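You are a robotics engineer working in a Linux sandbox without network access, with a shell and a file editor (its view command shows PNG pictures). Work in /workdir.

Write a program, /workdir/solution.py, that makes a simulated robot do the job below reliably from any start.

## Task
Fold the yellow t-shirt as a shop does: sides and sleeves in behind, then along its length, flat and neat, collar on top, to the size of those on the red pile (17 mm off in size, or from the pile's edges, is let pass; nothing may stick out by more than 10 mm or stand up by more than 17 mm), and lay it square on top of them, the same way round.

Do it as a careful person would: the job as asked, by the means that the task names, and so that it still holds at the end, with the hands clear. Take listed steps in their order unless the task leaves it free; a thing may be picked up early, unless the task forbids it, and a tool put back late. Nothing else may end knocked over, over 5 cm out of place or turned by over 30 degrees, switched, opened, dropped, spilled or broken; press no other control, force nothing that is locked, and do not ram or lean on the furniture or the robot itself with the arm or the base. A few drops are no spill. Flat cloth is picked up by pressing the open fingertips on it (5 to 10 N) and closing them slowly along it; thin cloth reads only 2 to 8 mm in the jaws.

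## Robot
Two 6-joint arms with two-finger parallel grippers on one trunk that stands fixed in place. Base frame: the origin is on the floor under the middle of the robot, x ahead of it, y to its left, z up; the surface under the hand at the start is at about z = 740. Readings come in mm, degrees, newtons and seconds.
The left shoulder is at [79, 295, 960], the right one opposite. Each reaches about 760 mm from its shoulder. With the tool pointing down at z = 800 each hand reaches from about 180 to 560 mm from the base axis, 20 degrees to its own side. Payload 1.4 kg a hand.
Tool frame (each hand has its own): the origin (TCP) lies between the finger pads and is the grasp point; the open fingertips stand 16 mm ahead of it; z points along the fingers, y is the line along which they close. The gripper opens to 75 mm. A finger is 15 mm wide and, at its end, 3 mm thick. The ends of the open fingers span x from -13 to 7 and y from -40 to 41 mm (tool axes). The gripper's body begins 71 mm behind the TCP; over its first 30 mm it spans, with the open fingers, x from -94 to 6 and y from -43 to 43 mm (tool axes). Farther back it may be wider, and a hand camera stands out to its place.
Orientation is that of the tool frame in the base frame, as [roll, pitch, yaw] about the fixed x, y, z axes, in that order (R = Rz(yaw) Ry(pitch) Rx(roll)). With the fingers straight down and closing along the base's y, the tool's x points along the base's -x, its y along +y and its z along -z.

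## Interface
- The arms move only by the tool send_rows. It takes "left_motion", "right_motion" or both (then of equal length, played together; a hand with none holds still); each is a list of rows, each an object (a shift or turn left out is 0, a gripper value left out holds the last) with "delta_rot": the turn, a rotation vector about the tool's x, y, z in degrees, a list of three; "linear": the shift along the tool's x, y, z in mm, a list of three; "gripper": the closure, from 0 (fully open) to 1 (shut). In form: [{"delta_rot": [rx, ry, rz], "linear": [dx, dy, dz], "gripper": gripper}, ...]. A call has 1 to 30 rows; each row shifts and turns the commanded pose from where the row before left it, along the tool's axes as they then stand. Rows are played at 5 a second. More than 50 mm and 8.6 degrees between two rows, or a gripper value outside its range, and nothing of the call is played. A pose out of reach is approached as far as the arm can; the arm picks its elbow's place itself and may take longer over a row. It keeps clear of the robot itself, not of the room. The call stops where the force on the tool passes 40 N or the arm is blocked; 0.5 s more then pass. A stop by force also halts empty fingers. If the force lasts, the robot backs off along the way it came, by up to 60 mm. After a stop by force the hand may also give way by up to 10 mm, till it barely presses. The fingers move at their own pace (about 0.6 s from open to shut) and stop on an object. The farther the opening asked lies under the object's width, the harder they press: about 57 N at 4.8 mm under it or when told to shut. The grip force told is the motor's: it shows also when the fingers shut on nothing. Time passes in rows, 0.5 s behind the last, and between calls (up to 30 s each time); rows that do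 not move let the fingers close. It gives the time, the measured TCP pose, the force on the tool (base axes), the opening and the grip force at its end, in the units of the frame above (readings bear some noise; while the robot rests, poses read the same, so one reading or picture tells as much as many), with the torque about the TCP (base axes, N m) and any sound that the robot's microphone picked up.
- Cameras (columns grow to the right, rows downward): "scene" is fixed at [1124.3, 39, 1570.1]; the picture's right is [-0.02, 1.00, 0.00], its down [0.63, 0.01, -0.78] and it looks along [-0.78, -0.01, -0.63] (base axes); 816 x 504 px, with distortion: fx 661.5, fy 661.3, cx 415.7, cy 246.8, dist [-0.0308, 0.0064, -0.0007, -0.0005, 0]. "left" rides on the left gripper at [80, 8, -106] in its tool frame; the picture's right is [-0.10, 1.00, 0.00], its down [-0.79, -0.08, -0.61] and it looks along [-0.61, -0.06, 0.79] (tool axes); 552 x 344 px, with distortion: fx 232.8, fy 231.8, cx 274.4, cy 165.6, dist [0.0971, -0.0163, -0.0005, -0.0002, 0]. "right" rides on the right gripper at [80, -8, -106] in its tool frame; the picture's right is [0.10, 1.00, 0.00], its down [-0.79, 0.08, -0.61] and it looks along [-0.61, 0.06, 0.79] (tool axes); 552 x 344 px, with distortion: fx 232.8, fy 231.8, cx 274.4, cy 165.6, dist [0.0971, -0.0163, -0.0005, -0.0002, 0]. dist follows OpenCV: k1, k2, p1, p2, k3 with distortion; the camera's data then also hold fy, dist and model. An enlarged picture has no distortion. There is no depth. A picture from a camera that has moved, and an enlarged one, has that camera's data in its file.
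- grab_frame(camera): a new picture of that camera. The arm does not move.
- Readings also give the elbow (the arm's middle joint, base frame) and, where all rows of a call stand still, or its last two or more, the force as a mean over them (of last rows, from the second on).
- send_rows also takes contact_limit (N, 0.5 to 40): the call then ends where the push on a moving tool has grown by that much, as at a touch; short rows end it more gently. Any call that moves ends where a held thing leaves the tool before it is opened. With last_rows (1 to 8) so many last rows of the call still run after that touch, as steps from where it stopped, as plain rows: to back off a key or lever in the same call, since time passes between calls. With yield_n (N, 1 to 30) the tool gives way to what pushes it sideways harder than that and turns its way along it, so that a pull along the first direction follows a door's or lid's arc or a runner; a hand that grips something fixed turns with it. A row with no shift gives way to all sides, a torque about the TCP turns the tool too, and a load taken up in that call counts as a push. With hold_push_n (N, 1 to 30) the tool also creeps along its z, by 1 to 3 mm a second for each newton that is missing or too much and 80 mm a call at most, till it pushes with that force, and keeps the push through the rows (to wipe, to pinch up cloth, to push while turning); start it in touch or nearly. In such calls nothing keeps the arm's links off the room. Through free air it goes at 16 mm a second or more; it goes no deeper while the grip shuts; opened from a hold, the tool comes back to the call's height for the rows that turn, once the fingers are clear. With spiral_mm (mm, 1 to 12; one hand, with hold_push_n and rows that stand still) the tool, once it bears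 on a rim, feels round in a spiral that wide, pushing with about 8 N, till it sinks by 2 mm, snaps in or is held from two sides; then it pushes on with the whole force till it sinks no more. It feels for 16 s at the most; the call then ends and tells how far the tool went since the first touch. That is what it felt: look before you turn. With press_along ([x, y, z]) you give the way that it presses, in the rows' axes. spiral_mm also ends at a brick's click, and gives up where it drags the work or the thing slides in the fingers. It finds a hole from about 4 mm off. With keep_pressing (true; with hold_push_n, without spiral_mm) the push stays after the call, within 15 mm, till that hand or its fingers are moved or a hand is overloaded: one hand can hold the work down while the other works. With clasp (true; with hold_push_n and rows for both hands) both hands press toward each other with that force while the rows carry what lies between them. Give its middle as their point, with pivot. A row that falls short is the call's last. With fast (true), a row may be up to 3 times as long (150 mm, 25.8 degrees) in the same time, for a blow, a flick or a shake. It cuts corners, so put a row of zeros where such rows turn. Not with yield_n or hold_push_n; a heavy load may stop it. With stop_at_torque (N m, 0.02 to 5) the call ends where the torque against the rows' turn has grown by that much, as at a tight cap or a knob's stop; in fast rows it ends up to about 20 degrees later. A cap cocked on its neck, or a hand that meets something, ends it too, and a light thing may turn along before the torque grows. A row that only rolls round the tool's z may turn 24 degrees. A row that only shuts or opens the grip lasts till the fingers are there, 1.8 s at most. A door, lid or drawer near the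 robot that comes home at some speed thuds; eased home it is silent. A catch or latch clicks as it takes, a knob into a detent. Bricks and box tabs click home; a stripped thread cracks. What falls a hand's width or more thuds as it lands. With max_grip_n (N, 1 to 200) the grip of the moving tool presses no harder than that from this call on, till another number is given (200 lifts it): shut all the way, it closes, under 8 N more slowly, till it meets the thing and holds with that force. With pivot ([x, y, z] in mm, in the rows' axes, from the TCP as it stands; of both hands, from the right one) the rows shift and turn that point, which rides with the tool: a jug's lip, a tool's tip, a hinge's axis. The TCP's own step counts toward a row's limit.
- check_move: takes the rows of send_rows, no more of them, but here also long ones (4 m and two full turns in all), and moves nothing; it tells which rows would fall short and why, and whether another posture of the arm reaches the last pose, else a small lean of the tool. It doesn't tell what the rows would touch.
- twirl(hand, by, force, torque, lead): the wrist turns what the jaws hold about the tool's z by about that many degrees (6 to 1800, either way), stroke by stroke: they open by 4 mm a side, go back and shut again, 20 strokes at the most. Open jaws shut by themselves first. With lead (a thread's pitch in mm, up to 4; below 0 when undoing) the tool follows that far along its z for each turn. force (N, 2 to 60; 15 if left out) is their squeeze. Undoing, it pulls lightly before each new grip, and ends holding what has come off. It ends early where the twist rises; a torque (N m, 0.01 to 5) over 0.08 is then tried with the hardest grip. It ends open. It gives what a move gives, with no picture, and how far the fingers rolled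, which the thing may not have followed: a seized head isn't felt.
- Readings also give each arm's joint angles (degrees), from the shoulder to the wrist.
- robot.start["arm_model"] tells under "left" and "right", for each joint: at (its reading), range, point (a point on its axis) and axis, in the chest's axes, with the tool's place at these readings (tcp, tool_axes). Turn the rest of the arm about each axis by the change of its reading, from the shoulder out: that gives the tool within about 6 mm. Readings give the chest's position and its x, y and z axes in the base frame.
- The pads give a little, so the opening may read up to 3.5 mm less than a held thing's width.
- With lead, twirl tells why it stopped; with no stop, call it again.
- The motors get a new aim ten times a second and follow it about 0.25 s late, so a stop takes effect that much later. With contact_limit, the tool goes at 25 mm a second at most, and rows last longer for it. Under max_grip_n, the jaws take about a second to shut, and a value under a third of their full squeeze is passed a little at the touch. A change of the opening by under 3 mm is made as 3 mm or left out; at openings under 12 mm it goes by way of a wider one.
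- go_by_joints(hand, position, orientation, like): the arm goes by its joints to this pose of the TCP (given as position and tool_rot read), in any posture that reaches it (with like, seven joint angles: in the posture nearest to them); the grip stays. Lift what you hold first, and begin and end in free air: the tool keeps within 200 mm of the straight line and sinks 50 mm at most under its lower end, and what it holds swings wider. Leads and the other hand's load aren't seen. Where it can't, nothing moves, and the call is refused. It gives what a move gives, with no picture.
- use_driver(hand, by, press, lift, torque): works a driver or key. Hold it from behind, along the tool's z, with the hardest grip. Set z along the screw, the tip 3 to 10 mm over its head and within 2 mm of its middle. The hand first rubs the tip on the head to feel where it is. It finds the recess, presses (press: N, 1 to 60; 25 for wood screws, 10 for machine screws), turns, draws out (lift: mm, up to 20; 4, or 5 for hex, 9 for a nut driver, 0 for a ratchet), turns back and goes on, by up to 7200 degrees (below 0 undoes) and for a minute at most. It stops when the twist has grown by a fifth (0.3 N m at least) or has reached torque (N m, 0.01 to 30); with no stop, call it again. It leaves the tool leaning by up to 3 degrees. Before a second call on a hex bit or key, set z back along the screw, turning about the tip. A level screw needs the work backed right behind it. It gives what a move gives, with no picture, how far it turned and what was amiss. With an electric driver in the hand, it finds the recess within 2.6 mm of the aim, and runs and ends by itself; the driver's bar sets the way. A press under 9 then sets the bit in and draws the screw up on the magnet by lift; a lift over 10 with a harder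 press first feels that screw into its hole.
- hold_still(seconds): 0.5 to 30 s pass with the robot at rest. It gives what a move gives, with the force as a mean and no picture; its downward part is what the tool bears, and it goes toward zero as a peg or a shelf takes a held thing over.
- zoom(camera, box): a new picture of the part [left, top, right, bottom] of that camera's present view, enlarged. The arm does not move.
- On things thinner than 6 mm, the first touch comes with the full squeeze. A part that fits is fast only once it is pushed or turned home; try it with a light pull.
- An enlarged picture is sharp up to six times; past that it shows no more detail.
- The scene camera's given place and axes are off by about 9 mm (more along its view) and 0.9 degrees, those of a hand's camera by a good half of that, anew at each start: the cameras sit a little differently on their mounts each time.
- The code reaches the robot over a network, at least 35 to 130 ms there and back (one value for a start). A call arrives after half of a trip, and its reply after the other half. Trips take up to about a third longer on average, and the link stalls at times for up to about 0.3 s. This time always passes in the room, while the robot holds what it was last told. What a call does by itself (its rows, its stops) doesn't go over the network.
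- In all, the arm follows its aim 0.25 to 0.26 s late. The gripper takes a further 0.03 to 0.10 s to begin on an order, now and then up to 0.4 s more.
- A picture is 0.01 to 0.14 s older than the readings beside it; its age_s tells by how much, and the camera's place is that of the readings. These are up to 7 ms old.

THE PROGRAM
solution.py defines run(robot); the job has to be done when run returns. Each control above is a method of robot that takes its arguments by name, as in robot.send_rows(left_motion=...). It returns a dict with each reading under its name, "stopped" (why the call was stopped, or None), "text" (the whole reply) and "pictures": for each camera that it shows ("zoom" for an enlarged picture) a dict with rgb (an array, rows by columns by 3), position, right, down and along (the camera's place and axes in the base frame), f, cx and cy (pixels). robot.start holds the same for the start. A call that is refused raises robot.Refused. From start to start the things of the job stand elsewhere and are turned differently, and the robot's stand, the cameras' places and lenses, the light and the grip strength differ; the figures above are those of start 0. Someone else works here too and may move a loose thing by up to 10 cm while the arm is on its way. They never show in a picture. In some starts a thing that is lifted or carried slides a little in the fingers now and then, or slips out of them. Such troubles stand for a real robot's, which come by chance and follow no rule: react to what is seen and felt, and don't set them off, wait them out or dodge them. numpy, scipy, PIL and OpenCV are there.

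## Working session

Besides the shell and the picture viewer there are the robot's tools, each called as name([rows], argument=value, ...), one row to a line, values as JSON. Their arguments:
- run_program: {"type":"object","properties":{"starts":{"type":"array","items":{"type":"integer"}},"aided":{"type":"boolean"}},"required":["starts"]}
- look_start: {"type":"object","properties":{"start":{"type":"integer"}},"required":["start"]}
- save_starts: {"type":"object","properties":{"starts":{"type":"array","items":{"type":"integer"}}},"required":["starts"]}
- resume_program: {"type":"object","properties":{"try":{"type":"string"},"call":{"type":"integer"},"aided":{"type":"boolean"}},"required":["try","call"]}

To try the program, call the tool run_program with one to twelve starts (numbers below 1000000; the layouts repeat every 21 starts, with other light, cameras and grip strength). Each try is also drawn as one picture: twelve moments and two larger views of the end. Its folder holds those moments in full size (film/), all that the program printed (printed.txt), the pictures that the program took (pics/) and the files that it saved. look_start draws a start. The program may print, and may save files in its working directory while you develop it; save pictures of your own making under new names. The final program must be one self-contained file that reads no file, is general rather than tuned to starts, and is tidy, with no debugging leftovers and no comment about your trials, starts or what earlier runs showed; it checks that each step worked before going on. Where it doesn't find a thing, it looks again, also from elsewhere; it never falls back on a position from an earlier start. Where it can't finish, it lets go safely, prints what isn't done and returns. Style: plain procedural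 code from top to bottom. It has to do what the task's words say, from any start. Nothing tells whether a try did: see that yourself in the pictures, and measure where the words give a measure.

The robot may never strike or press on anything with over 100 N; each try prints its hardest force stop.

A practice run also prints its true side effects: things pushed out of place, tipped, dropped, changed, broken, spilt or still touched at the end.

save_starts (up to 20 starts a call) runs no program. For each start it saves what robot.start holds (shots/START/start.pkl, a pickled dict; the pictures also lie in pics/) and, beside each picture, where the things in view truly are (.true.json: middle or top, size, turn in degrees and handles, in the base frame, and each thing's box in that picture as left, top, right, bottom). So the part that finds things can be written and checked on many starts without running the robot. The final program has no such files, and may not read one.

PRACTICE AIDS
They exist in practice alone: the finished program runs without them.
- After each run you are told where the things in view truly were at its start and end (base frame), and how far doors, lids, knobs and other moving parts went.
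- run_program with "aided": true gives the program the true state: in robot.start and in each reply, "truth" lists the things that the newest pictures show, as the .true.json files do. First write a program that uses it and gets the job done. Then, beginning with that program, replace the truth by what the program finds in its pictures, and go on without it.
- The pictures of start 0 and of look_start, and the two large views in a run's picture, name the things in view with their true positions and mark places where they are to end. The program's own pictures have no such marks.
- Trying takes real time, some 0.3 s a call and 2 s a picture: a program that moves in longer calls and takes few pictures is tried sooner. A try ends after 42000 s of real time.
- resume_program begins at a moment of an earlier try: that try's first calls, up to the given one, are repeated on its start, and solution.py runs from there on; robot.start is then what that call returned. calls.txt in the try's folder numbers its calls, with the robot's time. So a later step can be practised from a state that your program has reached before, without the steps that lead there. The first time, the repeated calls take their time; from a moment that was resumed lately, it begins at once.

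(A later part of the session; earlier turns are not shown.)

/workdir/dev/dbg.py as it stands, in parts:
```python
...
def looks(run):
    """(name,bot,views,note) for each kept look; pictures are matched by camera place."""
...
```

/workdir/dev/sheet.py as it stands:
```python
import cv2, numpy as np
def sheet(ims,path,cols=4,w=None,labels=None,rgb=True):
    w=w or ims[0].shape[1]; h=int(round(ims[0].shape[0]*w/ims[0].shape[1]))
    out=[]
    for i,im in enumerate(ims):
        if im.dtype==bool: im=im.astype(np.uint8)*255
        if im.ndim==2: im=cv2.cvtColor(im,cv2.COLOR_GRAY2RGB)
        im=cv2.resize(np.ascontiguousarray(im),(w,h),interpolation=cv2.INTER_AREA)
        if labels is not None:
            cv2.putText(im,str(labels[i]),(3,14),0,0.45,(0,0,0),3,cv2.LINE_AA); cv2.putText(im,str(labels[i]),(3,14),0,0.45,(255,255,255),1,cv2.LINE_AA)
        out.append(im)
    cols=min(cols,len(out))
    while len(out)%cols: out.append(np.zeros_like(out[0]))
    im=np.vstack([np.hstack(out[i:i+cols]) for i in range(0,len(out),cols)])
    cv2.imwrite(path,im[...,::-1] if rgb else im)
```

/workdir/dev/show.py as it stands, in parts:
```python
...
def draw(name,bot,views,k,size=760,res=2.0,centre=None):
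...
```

```bash
cd /workdir/dev; cat show.py show2.py peeks.py; grep -h -E "^(VERDICT|   true corners|HEIGHTS|FACE)" ../runs/029_start{21,22,29,32,39,51}/printed.txt | grep -B2 -A1 VERDICT | cut -c1-200
```

```text
"""show.py run [starts] : top-down pictures of all kept looks"""
from dbg import *
import glob,os
def draw(name,bot,views,k,size=760,res=2.0,centre=None):
    o=k['outline']; c=(o.max(0)+o.min(0))/2 if centre is None else centre
    im=top_view(bot,[v for v in views if v.camera!='scene'] ,c,size,res).copy()
    for t in k.get('truth') or []:
        if 'yellow' in t['name'] and 'own_corners' in t:
            for p,col in zip(t['own_corners']+[t['neck']],[(0,0,255),(0,200,255),(255,0,0),(255,0,255),(255,255,255)]):
                cv2.circle(im,tuple(top_px(np.array(p),c,size,res).tolist()),3,col,1,cv2.LINE_AA)
    for line in k.get('lines',[]): cv2.polylines(im,[top_px(np.array(line),c,size,res)],False,(0,0,0),1,cv2.LINE_AA)
    for p in k.get('marks',[]): cv2.drawMarker(im,tuple(top_px(np.array(p),c,size,res).tolist()),(0,0,0),cv2.MARKER_CROSS,7)
    return im
if __name__=='__main__':
    ims=[];lab=[]; opt=dict(a.split('=') for a in sys.argv[2:] if '=' in a); S=[a for a in sys.argv[2:] if '=' not in a]
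    runs=[r for a in sys.argv[1].split(',') for r in ([f'{a}_start{s}' for s in S] or sorted((os.path.basename(p) for p in glob.glob(f'/workdir/runs/{a}_*')),key=lambda r:int(r.split('start')[1].split('_')[0])))]
    for r in runs:
        for name,bot,views,k in eval('looks(r)[%s]'%opt.get('k',':')):
            ims.append(draw(name,bot,views,k,int(opt.get('size',700)),float(opt.get('res',2.2)))); lab.append(f"{r.split('start')[1]} #{k['n']} {name}")
    sheet(ims,'/workdir/view/a.png',int(opt.get('cols',6)),labels=lab)
"""show2.py run what,what [starts] cols= : close top views of packs"""
from dbg import *
import glob,os
ims=[];lab=[]; opt=dict(a.split('=') for a in sys.argv[3:] if '=' in a); S=[a for a in sys.argv[3:] if '=' not in a]
runs=[f'{sys.argv[1]}_start{s}' for s in S] or sorted((os.path.basename(p) for p in glob.glob(f'/workdir/runs/{sys.argv[1]}_*')),key=lambda r:int(r.split('start')[1]))
size=int(opt.get('size',340)); res=float(opt.get('res',1.1))
for r in runs:
    for name,bot,views,k in looks(r):
        if name not in sys.argv[2].split(','): continue
        o=k['outline']; on=k['height']>40; c=bot.pile.pose[:2] if on else (o.max(0)+o.min(0))/2
        V=[v for v in views if v.camera!='scene']; z=bot.table_z+k['height']+(6 if k['height']>10 else 0)
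        V=sorted(V,key=lambda v:length(camera_pose(bot,v)[0][:2]-c)+1000*(seen_at(bot,v,v.masks[...,1].copy(),at_height(to_table(np.r_[c,0],corners_of([120,120]))[None],z).astype('f4')).min()<128))
        im=top_view(bot,V,c,size,res,z).copy(); P=lambda p:top_px(np.array(p),c,size,res)
        if on: cv2.polylines(im,[P(to_table(bot.pile.pose,corners_of([229,189])))],True,(0,0,255),1,cv2.LINE_AA)
        cv2.polylines(im,[P(o)],True,(255,255,255),1,cv2.LINE_AA)
        for p in k.get('marks',[]): cv2.drawMarker(im,tuple(P(p).tolist()),(0,0,0),cv2.MARKER_CROSS,9)
        y=[t for t in k.get('truth') or [] if 'yellow' in t['name']]
        ims.append(im); lab.append(f"{r.split('start')[1]} #{k['n']} {name} "+(f"h{y[0]['top_z']-(782 if on else 740):.0f}" if y else ''))
sheet(ims,'/workdir/view/a.png',int(opt.get('cols',6)),labels=lab)
"""peeks.py cols width run... : all peek pictures"""
from dbg import *
ims=[];lab=[]
for spec in sys.argv[3:]:
    r,*pick=spec.split(':',1); L=load('/workdir/runs/'+(r if 'start' in r else r.replace('_','_start',1))); got=[]
    for e,f in zip(L,L[1:]):
        if f[1]=='note:peek' and 'zoom' in e[3].get('pictures',{}): got.append((dec(e[3]['pictures']['zoom'])['rgb'],f"{r} {f[2]['tag']}"))
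    if pick: got=[g for g in got if any(p in g[1] for p in pick[0].split(','))]
    ims+=[g[0] for g in got]; lab+=[g[1] for g in got]
sheet(ims,'/workdir/view/b.png',int(sys.argv[1]),int(sys.argv[2]),labels=lab)
HEIGHTS n 8029 median 20.0 p99 30.0 max 30.0 at [-27.4 -46. ] true 34.0
FACE truly up score 0.023 WRONG ('neck', array([-25.8, -48.6]))
VERDICT size [-2.2 12.6] corners [-12.4  17.   -9.9   5.6   0.5  -6.7  -2.    4.7] out 9.5 red 0
   true corners [-100.9  -91.6  111.   -78.    62.5  105.1 -125.4   91.9] neck [ 77.1 -39.7] top 34.0
--
HEIGHTS n 6313 median 24.0 p99 34.0 max 34.0 at [-12.8 -79.4] true 36.0
FACE truly up score 0.038 WRONG ('neck', array([ -6.8, -22.8]))
VERDICT size [-10.2   5.1] corners [-21.8   8.8 -11.5   1.5  -5.2  -3.5 -15.5   3.8] out 7.2 red 0
FACE truly up score 0.070  ('neck', array([-5.4,  8.4]))
--
HEIGHTS n 7235 median 26.0 p99 32.0 max 32.0 at [-71.9 -44.1] true 35.0
FACE truly up score 0.076  ('neck', array([-5.5, 12.7]))
VERDICT size [-6.6  7.5] corners [-25.5   6.5 -18.9  -0.1 -13.   -7.4 -19.6  -0.9] out 7.2 red 0
   true corners [-111.1 -101.4   77.9  -83.9   67.5   82.5 -125.    88.5] neck [75.1 15.4] top 35.0
--
HEIGHTS n 6647 median 28.0 p99 70.0 max 70.0 at [48.9 28.2] true 44.0
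FACE truly down score 0.050 WRONG ('neck', array([-16.6, -10.3]))
VERDICT size [3.  3.8] corners [-10.2  17.2 -12.9   4.3  -1.9   0.9   0.7  13.7] out 5.0 red 0
FACE truly up score 0.081  ('neck', array([-6.9, -1.4]))
--
HEIGHTS n 7596 median 22.0 p99 32.0 max 32.0 at [-110.3  -70.6] true 34.0
FACE truly up score 0.042 WRONG ('neck', array([-9.6, 26.3]))
VERDICT size [ 9.  26.3] corners [-19.2  33.7 -27.2  12.8  -7.5 -12.5   0.5   8.4] out 3.8 red 0
FACE truly up score 0.079  ('neck', array([-9.1,  3.9]))
--
HEIGHTS n 5957 median 22.0 p99 48.0 max 54.0 at [-66.2 -46.3] true 39.0
FACE truly up score 0.068  ('neck', array([ -9.4, -25.8]))
VERDICT size [12.1  7.2] corners [  0.5   7.4 -11.6   2.   -7.   -5.2   5.1   0.2] out 6.1 red 0
FACE truly up score 0.080  ('neck', array([-7.3, -1.2]))
--
HEIGHTS n 6789 median 22.0 p99 30.0 max 32.0 at [-60.9 -25. ] true 33.0
FACE truly down score 0.028  ('neck', array([ -5.3, -40. ]))
VERDICT size [-2.7 16.7] corners [-16.9  15.  -14.    7.2  -6.8  -9.4  -9.7  -1.6] out 21.0 red 0
   true corners [-116.4  -87.5   81.7  -96.6   60.8  102.4 -122.8   94.5] neck [ 86.4 -34.5] top 33.0
```

```bash
cd /workdir/dev; ./py show2.py 029 length,tow,nudge,pats cols=10 size=340 res=1.7 2>&1 | tail -3
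```

```text
(no output)
```

View /workdir/view/a.png

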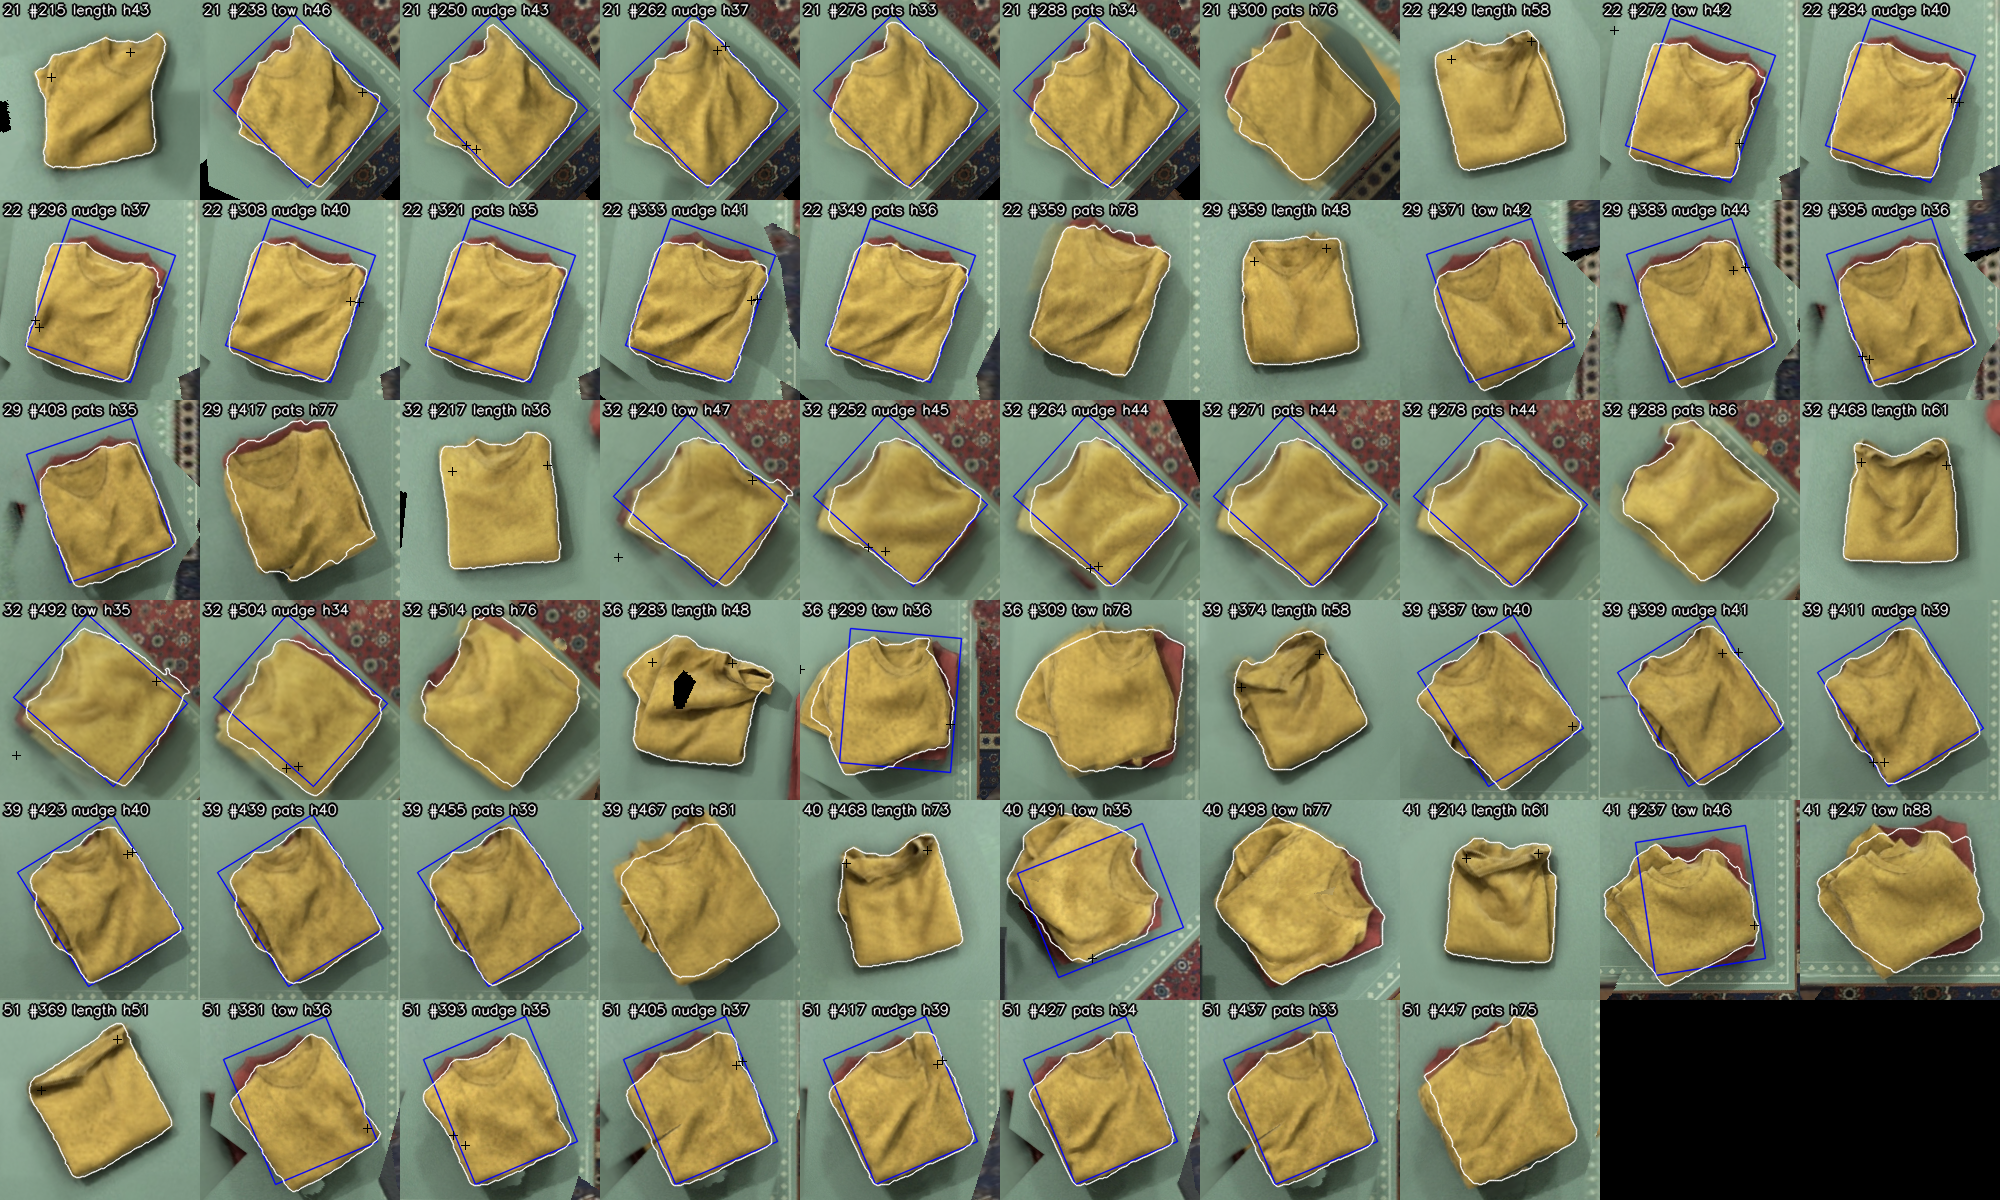

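```bash
cd /workdir/runs; for s in 21 22 29 32 36 39 40 41 51; do echo "== $s"; awk '/^MOVE length/{p=1} /^SPOILT/{p=0} p' 029_start$s/printed.txt | grep -v "^  #" | grep -E "^(MOVE|   got|   laid|   missed|   trimmed|FOLDED|ON|nudge|PILE|try)" | cut -c1-190 | sed 's/array//g; s/strain/s/; s/cost 0.0//' | awk '/^MOVE nudge/{n++} n<1' ; done; grep -h -E "^   got (left|right) \[[^]]*\] w[0-9.]* *$" 026_start2/printed.txt 027_start2/printed.txt 028_start2/printed.txt
```

```text
== 21
MOVE length s 4.2   right [278.   28.  740.8]->[651.7 111.8 767.6] jaws [-177.4  166.5] lean [10. 60.] left [260.  168.  743.6]->[608.2 246.1 767.6] jaws [ 2.6 -5.5] lean [35.  
   got right [0.8 2.4 1.9] w3.5 left [5.1 1.1 1.5] w4.3 
   laid right [-5.   5.4 -0.8] w2.2 left [-9.2  0.9 -1.4] w4.2 
   trimmed {'right': ([ 0.9, -0.5,  2.2]), 'left': ([4.1, 0.2, 3.5])}
PILE [ 626.7 -185.3   44.2] [225.1 191.1] [([627.0, -184.0, 771.0], -46.0), ([625.0, -184.0, 750.0], -48.0)]
FOLDED [569.3 165.1   2.5] [218.2 185.7] out 23.9 in -24.7 ('neck', ([ 96.1, -62.4]))
try at [572.7 165.2   2.5] s 49.9 rough 70.7
MOVE slide s 0.3  [541.7 105.9  44.2] left [567.3 165.6 745.7]->[537.5 102.5 745.4] jaws [47.5 89.2] lean [17.5 15. ] 
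FOLDED [540.6 103.9  40. ] [220.1 189.2] out 25.3 in -32.1 ('neck', ([ 93.6, -60.2]))
try at [542.5 105.5  40. ] s 1.0 rough 1.0
MOVE tow s 1.0   right [556.    6.  742.9]->[ 640.9 -289.8  795.6] jaws [130.  131.7] lean [28. 30.] 
   got right [-5.9  6.4  0.6] w7.4 
   laid right [-6.5 11.5  1.5] w4.6 
   trimmed {'right': ([-0.6,  5.1,  1.5])}
FOLDED [ 617.9 -191.9   49.9] [218.8 195.8] out 11.0 in -23.5 ('neck', ([ 82.5, -47. ]))
ON PILE [-10.9   1.4] turn 5.7 size [218.8 195.8] off 21.2
nudge [-10.9  87.4] [16.  6.] left 8.1 s 0.3
== 22
MOVE length s 3.7   right [ 298.  -178.   742.5]->[679.2 -93.  768.1] jaws [-167.4 -179.4] lean [20.  48.4] left [268.  -42.  743.4]->[648.6  42.8 768.1] jaws [12.6  9.1] lean [
   got right [3.1 2.1 0.4] w2.8 left [1.9 2.6 0.5] w2.2 
   laid right [-5.2  1.5 -3.4] w2.4 left [-6.7  1.3 -2.8] w2.0 
   trimmed {'right': ([-2.9,  0.6, -3.4]), 'left': ([-4.9, -0.5, -2.8])}
PILE [ 487.4 -373.5  -19.6] [227.8 184.7] [([493.0, -376.0, 771.0], -109.0), ([491.0, -370.0, 750.0], -112.0)]
FOLDED [585.7 -39.   14.5] [221.1 190.8] out 2.5 in -20.2 ('neck', ([ 88.1, -19.7]))
try at [589.  -38.2  14.5] s 37.8 rough 53.7
MOVE slide s 0.6  [ 669.4 -164.9  -19.6] right [577.5 -32.2 747.3]->[ 663.3 -153.4  747.8] jaws [134.5 100.4] lean [27.5 32.5] 
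FOLDED [ 662.5 -154.5  -16.7] [218.3 188.8] out 3.3 in -17.2 ('neck', ([ 89.3, -17.7]))
try at [ 667.1 -155.8  -16.7] s 0.8 rough 0.8
MOVE tow s 0.8   right [ 606.  -228.   742.5]->[ 414.2 -439.4  796.1] jaws [73.3 67.8] lean [20. 15.] 
   got right [3.1 6.1 1.1] w8.4 
   laid right [5.6 7.9 2.3] w7.8 
   trimmed {'right': ([2.5, 1.8, 2.3])}
FOLDED [ 473.5 -364.1  -14.4] [217.7 189.6] out 9.5 in -19.8 ('neck', ([ 94.1, -10.9]))
ON PILE [-16.2   4.2] turn 5.3 size [217.7 189.6] off 25.4
nudge [ 39.8 -88.8] [ -2. -14.] left 16.9 s 0.3
== 29
MOVE length s 4.2   right [302.  -36.  742.6]->[686.1   8.5 768.2] jaws [-173.4 -170.9] lean [20.  48.4] left [296.   88.  744.7]->[663.6 130.6 768.2] jaws [6.6 2.2] lean [40.  
   got right [ 0.  -0.5  0. ] w4.0 left [ 3.4  2.6 -1.6] w2.0 
   laid right [-2.5  1.2  3.2] w1.7 left [-4.4  4.1 -4.6] w2.0 
   trimmed {'right': ([-2.6,  1.7,  3.2]), 'left': ([-1.9,  2.2, -4.6])}
PILE [ 502.2 -257.5   18.6] [222.4 186.2] []
FOLDED [601.   59.5 367.2] [217.  187.5] out 2.7 in -18.1 ('neck', ([100.,  10.]))
try at [603.7  59.8 367.2] s 4.6 rough 6.1
MOVE tow s 4.6   right [554.  -34.  742.6]->[ 463.6 -362.2  796.2] jaws [ 97.2 110.4] lean [20. 15.] 
   got right [-3.4  6.2  2. ] w5.0 
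   laid right [-1.2  7.7  0.6] w4.6 
   trimmed {'right': ([2.2, 1.4, 0.6])}
FOLDED [ 482.  -256.6   27.3] [217.2 191.7] out 4.7 in -17.9 ('neck', ([97.9, 10.9]))
ON PILE [-18.8   7.3] turn 8.7 size [217.2 191.7] off 34.5
nudge [ 37.6 -84. ] [ -6. -20.] left 20.9 s 0.3
== 32
MOVE length s 4.9   right [272.   68.  741.6]->[642.5  95.4 768.4] jaws [174.2 165.2] lean [10. 60.] left [258.  228.  743.4]->[632.7 255.8 768.4] jaws [174.2 175.3] lean [25.  
   got right [ 3.3 -2.3 -1.3] w3.0 left [ 6.1 -0.3  1.4] w4.0 
   laid right [-5.1 -0.9 -2.2] w2.3 left [-9.  -3.3  0. ] w3.6 
   trimmed {'right': ([-3.4,  1.8, -2.2]), 'left': ([-5.4, -2.3,  0. ])}
PILE [ 718.5 -101.8   48.1] [224.6 190.2] [([720.0, -101.0, 771.0], -42.0), ([717.0, -98.0, 750.0], -44.0)]
FOLDED [587.4 175.7   5.8] [227.3 187.6] out 2.7 in -17.5 ('neck', ([ 96. , -10.5]))
try at [587.4 175.7   5.8] s 51.3 rough 72.3
MOVE slide s 0.3  [583.6 123.9  48.1] left [581.9 176.6 746.8]->[578.8 120.9 747.1] jaws [50.8 93.1] lean [20.  22.5] 
FOLDED [587.3 121.2  44.7] [229. 187.] out 3.7 in -22.7 ('neck', ([ 91.6, -15.1]))
try at [587.3 121.2  44.7] s 1.9 rough 1.3
MOVE tow s 1.9   right [622.   38.  744.9]->[ 751.9 -189.6  796.4] jaws [134.7 140. ] lean [40. 60.] 
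   got right [-7.3  3.2 -1.8] w5.6 
   laid right [-8.3  5.7  3.7] w5.0 
   trimmed {'right': ([-1. ,  2.5,  3.7])}
FOLDED [ 712.  -112.1   57.7] [226.7 197.7] out 11.1 in -20.8 ('neck', ([ 93.8, -15.3]))
ON PILE [-12.  -2.] turn 9.6 size [226.7 197.7] off 30.2
nudge [-12.2  86.9] [28. 10.] left 8.3 s 0.3
== 36
MOVE length s 2.4   right [298.  -40.  742.8]->[694.  -82.4 768.4] jaws [173.9 178.4] lean [20. 45.] left [328.   92.  744.4]->[692.6  53.  768.4] jaws [-6.1  2. ] lean [35. 62.
   missed right [3.4 0.6 0.2] w0.0 left [ 1.7  2.9 -0.4] w3.6 
FOLDED [ 495.2   -4.3 -186.1] [431.2 178.1] out 8.8 in -21.0 ('neck', ([208.5,  17.9]))
try at [ 495.2   -4.3 -186.1] s 2.2 rough 2.2
MOVE length s 2.2   right [302.  -44.  742.8]->[689.  -85.2 768.4] jaws [173.9 177.8] lean [20. 45.] left [328.   90.  744.4]->[691.8  51.3 768.4] jaws [-6.1  1.8] lean [35. 62.
   got right [ 3.  -0.1 -0. ] w2.6 left [ 1.2  5.4 -0.8] w4.2 
   laid right [-3.5  4.4 -0.4] w2.6 left [-2.   8.6  1. ] w3.8 
   trimmed {'right': ([-1.7,  3.9, -0.4]), 'left': ([-2.2,  3.1,  1. ])}
PILE [ 542.5 -277.9   -4.9] [224.8 181.9] [([548.0, -281.0, 771.0], -94.0), ([546.0, -282.0, 750.0], -97.0)]
FOLDED [628.6 -23.   -8.2] [214.7 195.6] out 30.6 in -29.8 ('neck', ([ 46.8, -76.1]))
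try at [633.5 -23.7  -8.2] s 1.1 rough 1.1
MOVE tow s 1.1   right [ 596.  -108.   743.7]->[ 500.9 -363.4  796.4] jaws [81.8 82. ] lean [28. 30.] 
   got right [0.7 6.4 1.7] w2.9 
   laid right [ 5.5 11.1  1.5] w2.9 
   trimmed {'right': ([ 1. ,  2. , -2.5])}
FOLDED [ 542.3 -250.8   12.4] [223.2 216.6] out 26.5 in -28.1 ('neck', ([ 95.8, -52.1]))
== 39
MOVE length s 2.2   right [ 330.  -190.   741.9]->[694.5 -54.6 768.1] jaws [20.4 48.2] lean [15. 60.] left [286.  -52.  743.4]->[637.7  78.6 768.1] jaws [20.4 23.8] lean [28.  4
   got right [7.8 2.5 3. ] w5.3 left [ 4.1  3.  -0.5] w3.2 
   laid right [-7.5  0.3  3.4] w3.0 left [-2.5 -3.1 -0.5] w2.3 
   trimmed {'right': ([-3. ,  2.3,  3.4]), 'left': ([ 0.7, -3.3, -0.5])}
PILE [ 462.  -453.4   31.4] [224.9 191.5] []
FOLDED [618.5 -13.7  28.9] [203.9 182.5] out 4.0 in -19.7 ('neck', ([ 44.8, -27.4]))
try at [627.7  -8.6  28.9] s 4.5 rough 6.2
MOVE tow s 4.5   right [ 586.  -124.   743.4]->[ 417.7 -575.2  796.1] jaws [118.9 126.3] lean [28. 30.] 
   got right [-1.3  8.   3.4] w3.2 
   laid right [4.7 9.1 1.1] w3.0 
   trimmed {'right': ([ 4.2,  0.2, -0.6])}
FOLDED [ 450.1 -449.5   42. ] [239.1 193.8] out 9.3 in -16.4 ('neck', ([109.4, -15.8]))
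ON PILE [-8.1  9.5] turn 10.6 size [239.1 193.8] off 33.1
nudge [ 41.2 -91.6] [-18. -22.] left 13.3 s 0.2
== 40
MOVE length s 9.8   right [ 292.  -306.   741.6]->[ 681.2 -218.9  767.8] jaws [12.6 20.5] lean [15. 30.] left [ 268.  -172.   743.8]->[645.8 -87.4 767.8] jaws [ 2.6 -5.2] lean [
   missed right [10.6 -0.1  2.2] w4.2 left [ 2.   4.6 -0.9] w0.0 
FOLDED [ 454.9 -204.6  190.4] [428.4 182.2] out 17.0 in -20.5 ('neck', ([197.9, -23.6]))
try at [ 454.9 -204.6  190.4] s 9.3 rough 13.5
MOVE length s 9.3   right [ 292.  -300.   741.6]->[ 666.2 -231.6  767.8] jaws [10.4  6.5] lean [15.  35.5] left [ 264.  -162.   743.8]->[643.5 -92.6 767.8] jaws [ 0.4 -5.3] lean
   got right [9.1 1.3 2.4] w4.2 left [ 4.5  1.7 -0.6] w2.7 
   laid right [-7.9  1.5 -4.5] w3.8 left [-6.1 -0.2 -2.1] w1.5 
   trimmed {'right': ([-2.6,  2.8, -4.5]), 'left': ([-3.1, -0.5, -2.1])}
PILE [ 208.5 -592.5  -68.2] [235.8 189.9] [([209.0, -594.0, 771.0], -157.0), ([214.0, -587.0, 750.0], -160.0)]
FOLDED [ 582.9 -179.1  373.5] [207.3 188.2] out 6.9 in -25.3 ('neck', ([38.5, -2.9]))
try at [ 596.7 -175.8  373.5] s 212.7 rough 303.4
MOVE slide s 0.2  [ 488.6 -599.7  291.8] right [ 574.1 -181.8  745.6]->[ 479.4 -578.2  745. ] jaws [118.5  36.8] lean [15. 10.] 
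FOLDED [ 494.5 -584.7  294.8] [228.7 190.4] out 6.0 in -44.0 ('neck', ([49.8, -4.9]))
try at [ 496.  -587.9  294.8] s 0.7 rough 0.7
MOVE tow s 0.7   right [ 400. -588.  741.]->[ 109.3 -579.1  795.8] jaws [24.8 21.4] lean [10.  0.] 
   got right [10.6  2.   5.8] w3.4 
   laid right [14.4  5.2 -1. ] w3.4 
   trimmed {'right': ([ 3.8,  3.2, -1. ])}
FOLDED [ 235.1 -577.3  -96.4] [245.6 226. ] out 24.9 in -44.2 ('neck', ([80., 38.]))
== 41
MOVE length s 3.2   right [318.  -12.  743.6]->[710.1 -45.8 768.3] jaws [175.1 177.7] lean [28. 62.] left [348.  108.  744.3]->[701.1  77.6 768.3] jaws [ -4.9 -18.4] lean [35.  
   got right [ 0.9 -4.8 -0.2] w2.7 left [ 6.4  1.  -0. ] w2.0 
   laid right [-5.6 -0.5  0.7] w2.4 left [-5.5 -2.1  1.8] w1.5 
   trimmed {'right': ([ 2.5, -0.2,  4.4]), 'left': ([1.8, 0.8, 1.2])}
PILE [ 467.2 -531.1    8.8] [221.4 190. ] [([469.0, -533.0, 771.0], -81.0), ([468.0, -524.0, 750.0], -84.0)]
FOLDED [634.6  16.3 356.5] [213.1 181.2] out 3.8 in -19.2 ('neck', ([42.5,  0.3]))
try at [638.7  16.  356.5] s 24.9 rough 35.2
MOVE slide s 1.3  [ 551.  -258.4  368.8] right [627.8  10.7 748.8]->[ 541.5 -265.9  745.5] jaws [116.5 128.8] lean [40. 10.] 
FOLDED [ 561.1 -245.7  366.6] [211.8 184.1] out 5.1 in -19.5 ('neck', ([49.4,  1. ]))
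try at [ 565.8 -245.1  366.6] s 0.6 rough 0.5
MOVE tow s 0.6   right [ 528.  -334.   741.5]->[ 423.9 -622.8  796.3] jaws [96.6 97.4] lean [10.  24.5] 
   got right [-1.3  6.6  4.1] w3.4 
   laid right [-2.1  7.9  1.4] w3.4 
   trimmed {'right': ([-0.8,  1.2,  1.4])}
FOLDED [ 459.1 -500.7   31.9] [232.5 222.9] out 10.4 in -58.5 ('neck', ([ 61.2, -33.8]))
== 51
MOVE length s 2.2   right [ 346.  -182.   740.1]->[684.2   3.1 768.1] jaws [28.7 25.6] lean [ 0.  48.8] left [284.  -38.  744.6]->[596.3 133.  768.1] jaws [18.7 15.5] lean [40. 
   got right [5.1 1.  1.8] w2.9 left [-1.3  3.9 -0.4] w2.1 
   laid right [-5.3 -3.   0.2] w2.6 left [-7.3 -0.9  1.5] w2.1 
   trimmed {'right': ([2. , 0.4, 3.9]), 'left': ([ 3.3, -0. ,  3. ])}
PILE [ 432.6 -362.7   22.6] [223.4 187.7] [([436.0, -361.0, 771.0], -67.0), ([433.0, -359.0, 750.0], -69.0)]
FOLDED [579.   38.3  28.2] [208.  192.7] out 5.0 in -18.2 ('neck', ([ 62.4, -33.8]))
try at [585.8  41.9  28.2] s 3.8 rough 5.1
MOVE tow s 3.8   right [558.  -72.  742.5]->[ 385.5 -476.9  796.1] jaws [118.2 120.1] lean [20.  24.8] 
   got right [-3.3  4.3  1.2] w5.5 
   laid right [-1.7  3.8  1.3] w3.1 
   trimmed {'right': ([ 1.5, -0.4,  1.3])}
FOLDED [ 412.5 -372.9   30.3] [222.7 196.6] out 8.1 in -19.6 ('neck', ([102.5, -21.8]))
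ON PILE [-22.5  -1.7] turn 7.7 size [222.7 196.6] off 36.7
nudge [-14.  88.] [26. 10.] left 14.5 s 0.3
   got right [0.1 8.7 2.7] w7.9 
   got right [-1.5  7.5  1.7] w7.9 
   got right [0.3 4.  2.7] w6.8 
   got left [ 6.5  5.2 -0.9] w6.1 
```

```bash
cd /workdir/dev; cat > show3.py <<'E'
"""show3.py run [starts] : the folding phases, one row for each attempt"""
from dbg import *
import glob,os
from show import draw
from multiprocessing import Pool
opt=dict(a.split('=') for a in sys.argv[2:] if '=' in a); S=[a for a in sys.argv[2:] if '=' not in a]; N=int(opt.get('cols',7)); size=int(opt.get('size',640)); res=float(opt.get('res',2.4))
runs=[f'{sys.argv[1]}_start{s}' for s in S] or sorted((os.path.basename(p) for p in glob.glob(f'/workdir/runs/{sys.argv[1]}_*')),key=lambda r:int(r.split('start')[1]))
def one(r):
    L=looks(r); rows=[]; i=1; F=lambda i:i<len(L) and L[i][0].split()[0] in('side','slide','length') and L[i][3]['height']<40
    while i<len(L):
        if F(i):
            j=i
            while F(j): j+=1
            keep=[n for n in range(i-1,j) if n<i or L[n][3]['marks'] and 'missed' not in L[n][0]][:N]
            row=[(draw(*L[n],size,res),f"{r.split('start')[1]} #{L[n][3]['n']} {L[n][0]} "+''.join(f"h{t['top_z']-740:.0f}" for t in L[n][3]['truth'] or [] if 'yellow' in t['name'])) for n in keep]
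            rows+=row+[(row[0][0]*0,'')]*(N-len(row)); i=j
        else: i+=1
    return rows
with Pool(2) as p: R=sum(p.map(one,runs),[])
sheet([a for a,_ in R],'/workdir/view/a.png',N,labels=[b for _,b in R])
E
./py show3.py 029 21 22 26 29
```

```text
(no output)
```

View /workdir/view/a.png

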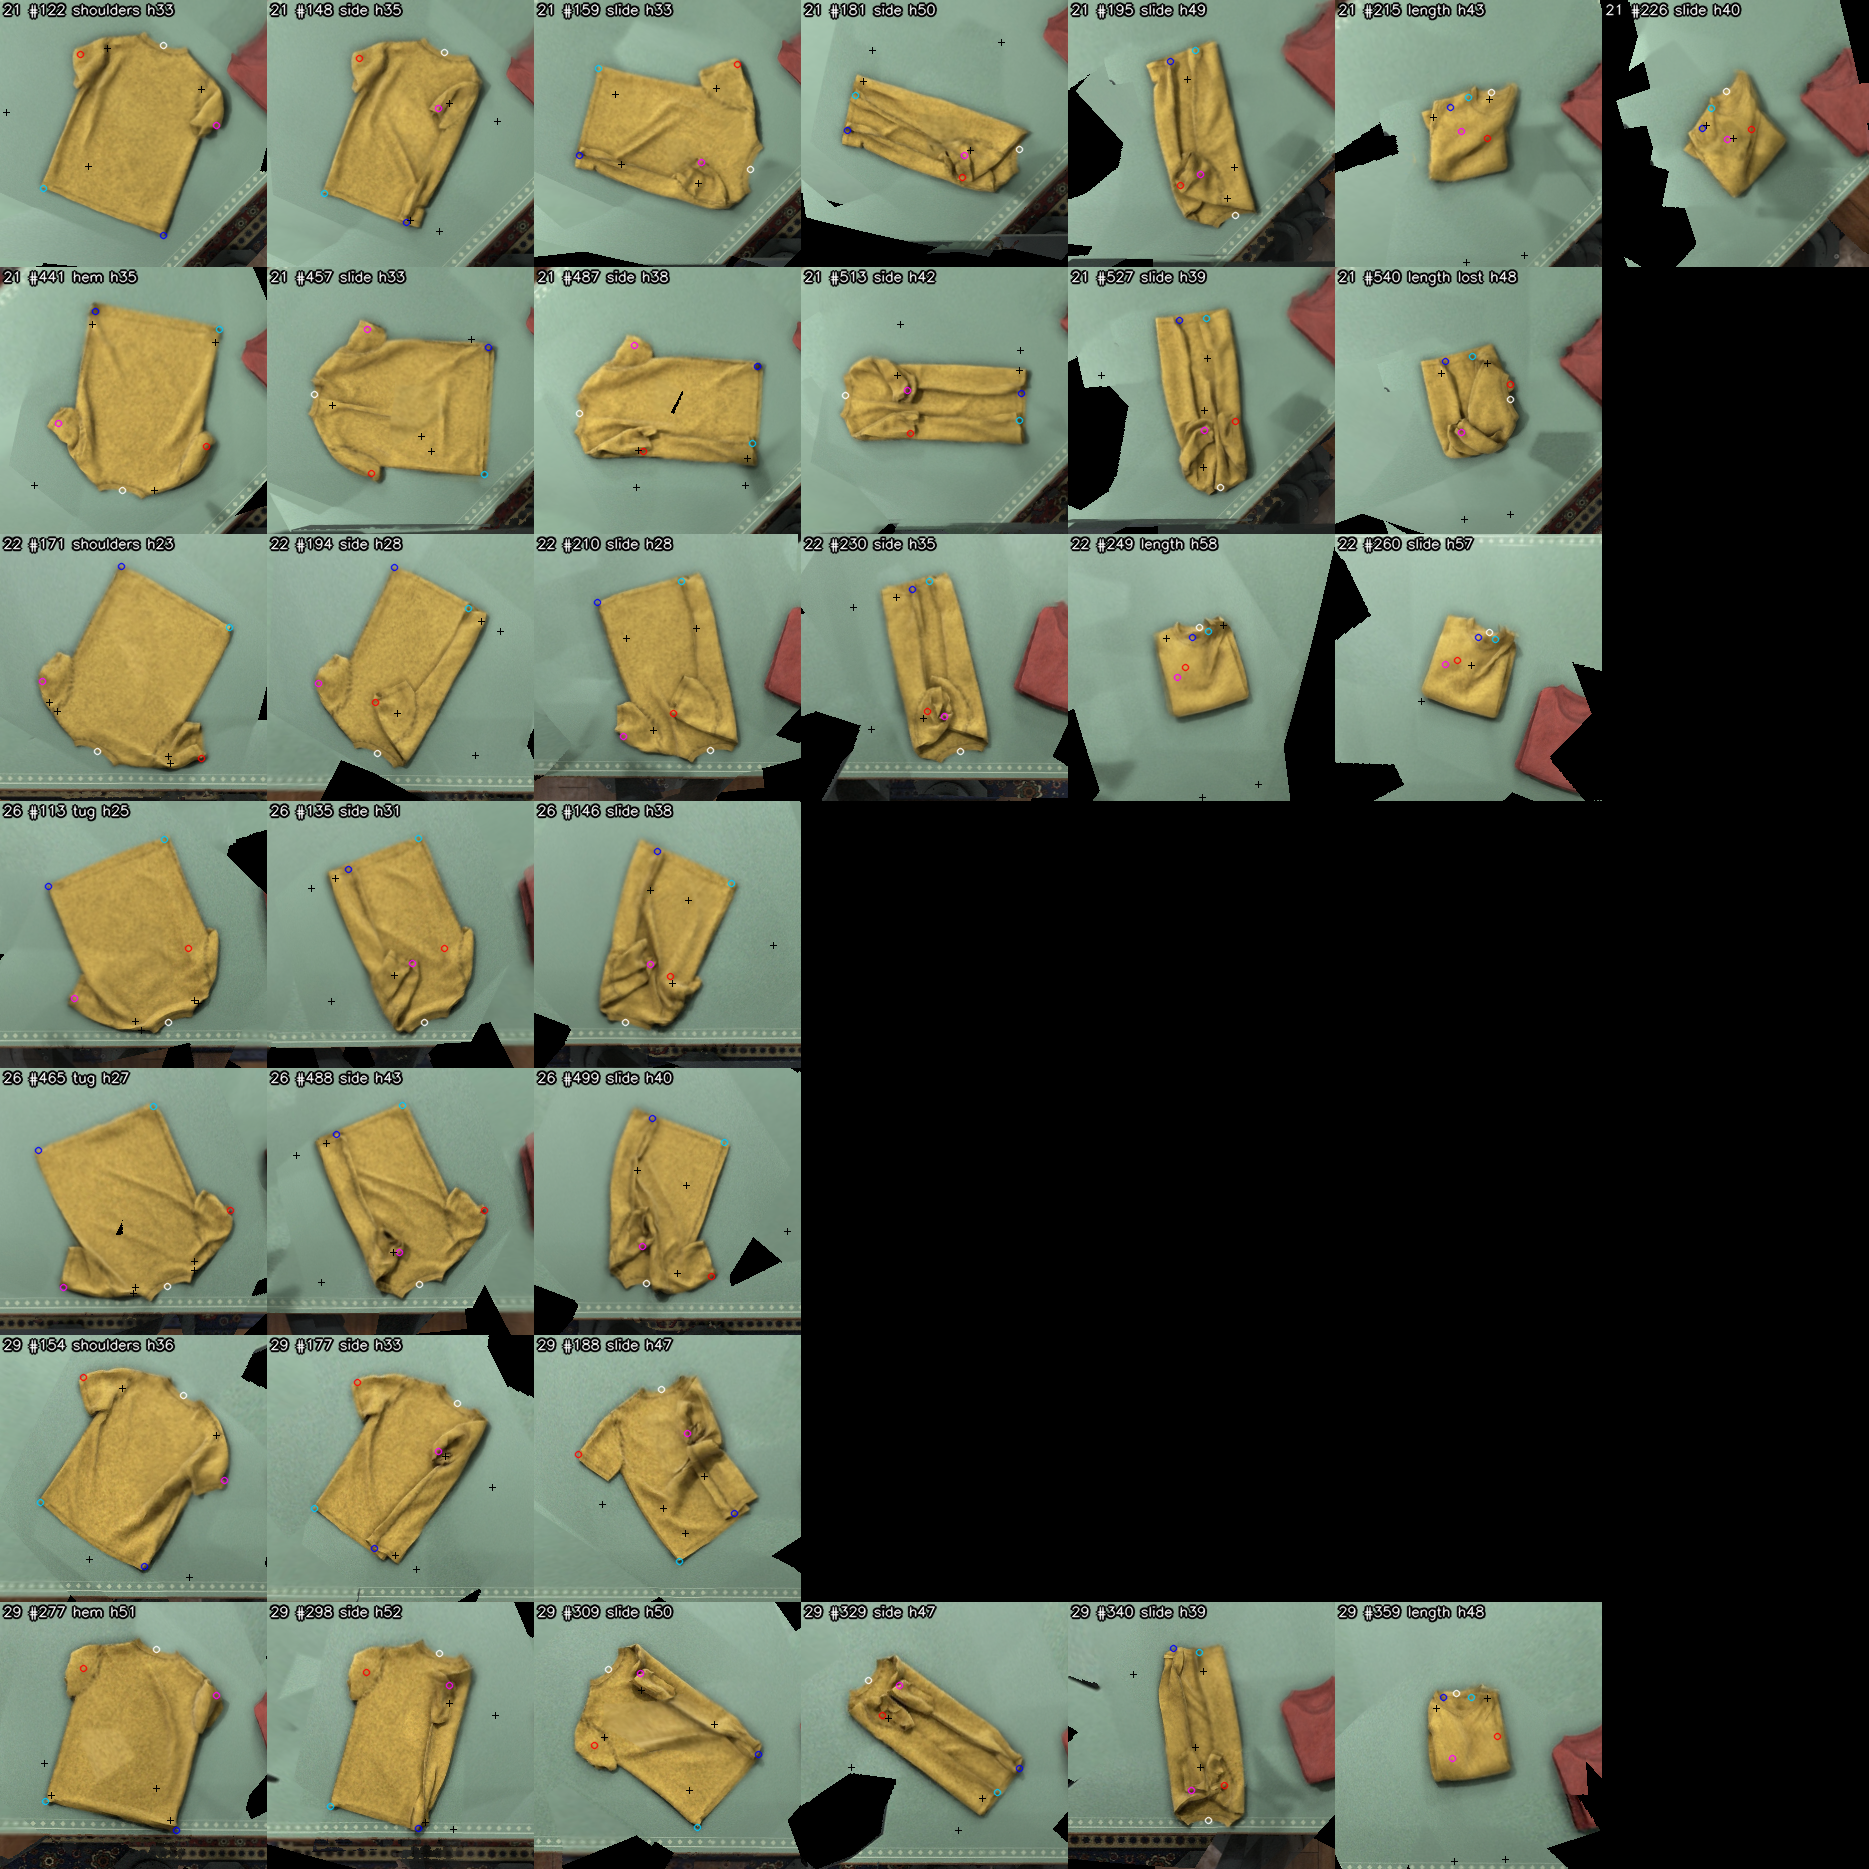

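```bash
cd /workdir/dev; ./py show3.py 029 32 34 36 39; cp ../view/a.png ../view/b.png;  ./py show3.py 029 40 41 51
```

```text
(no output)
```

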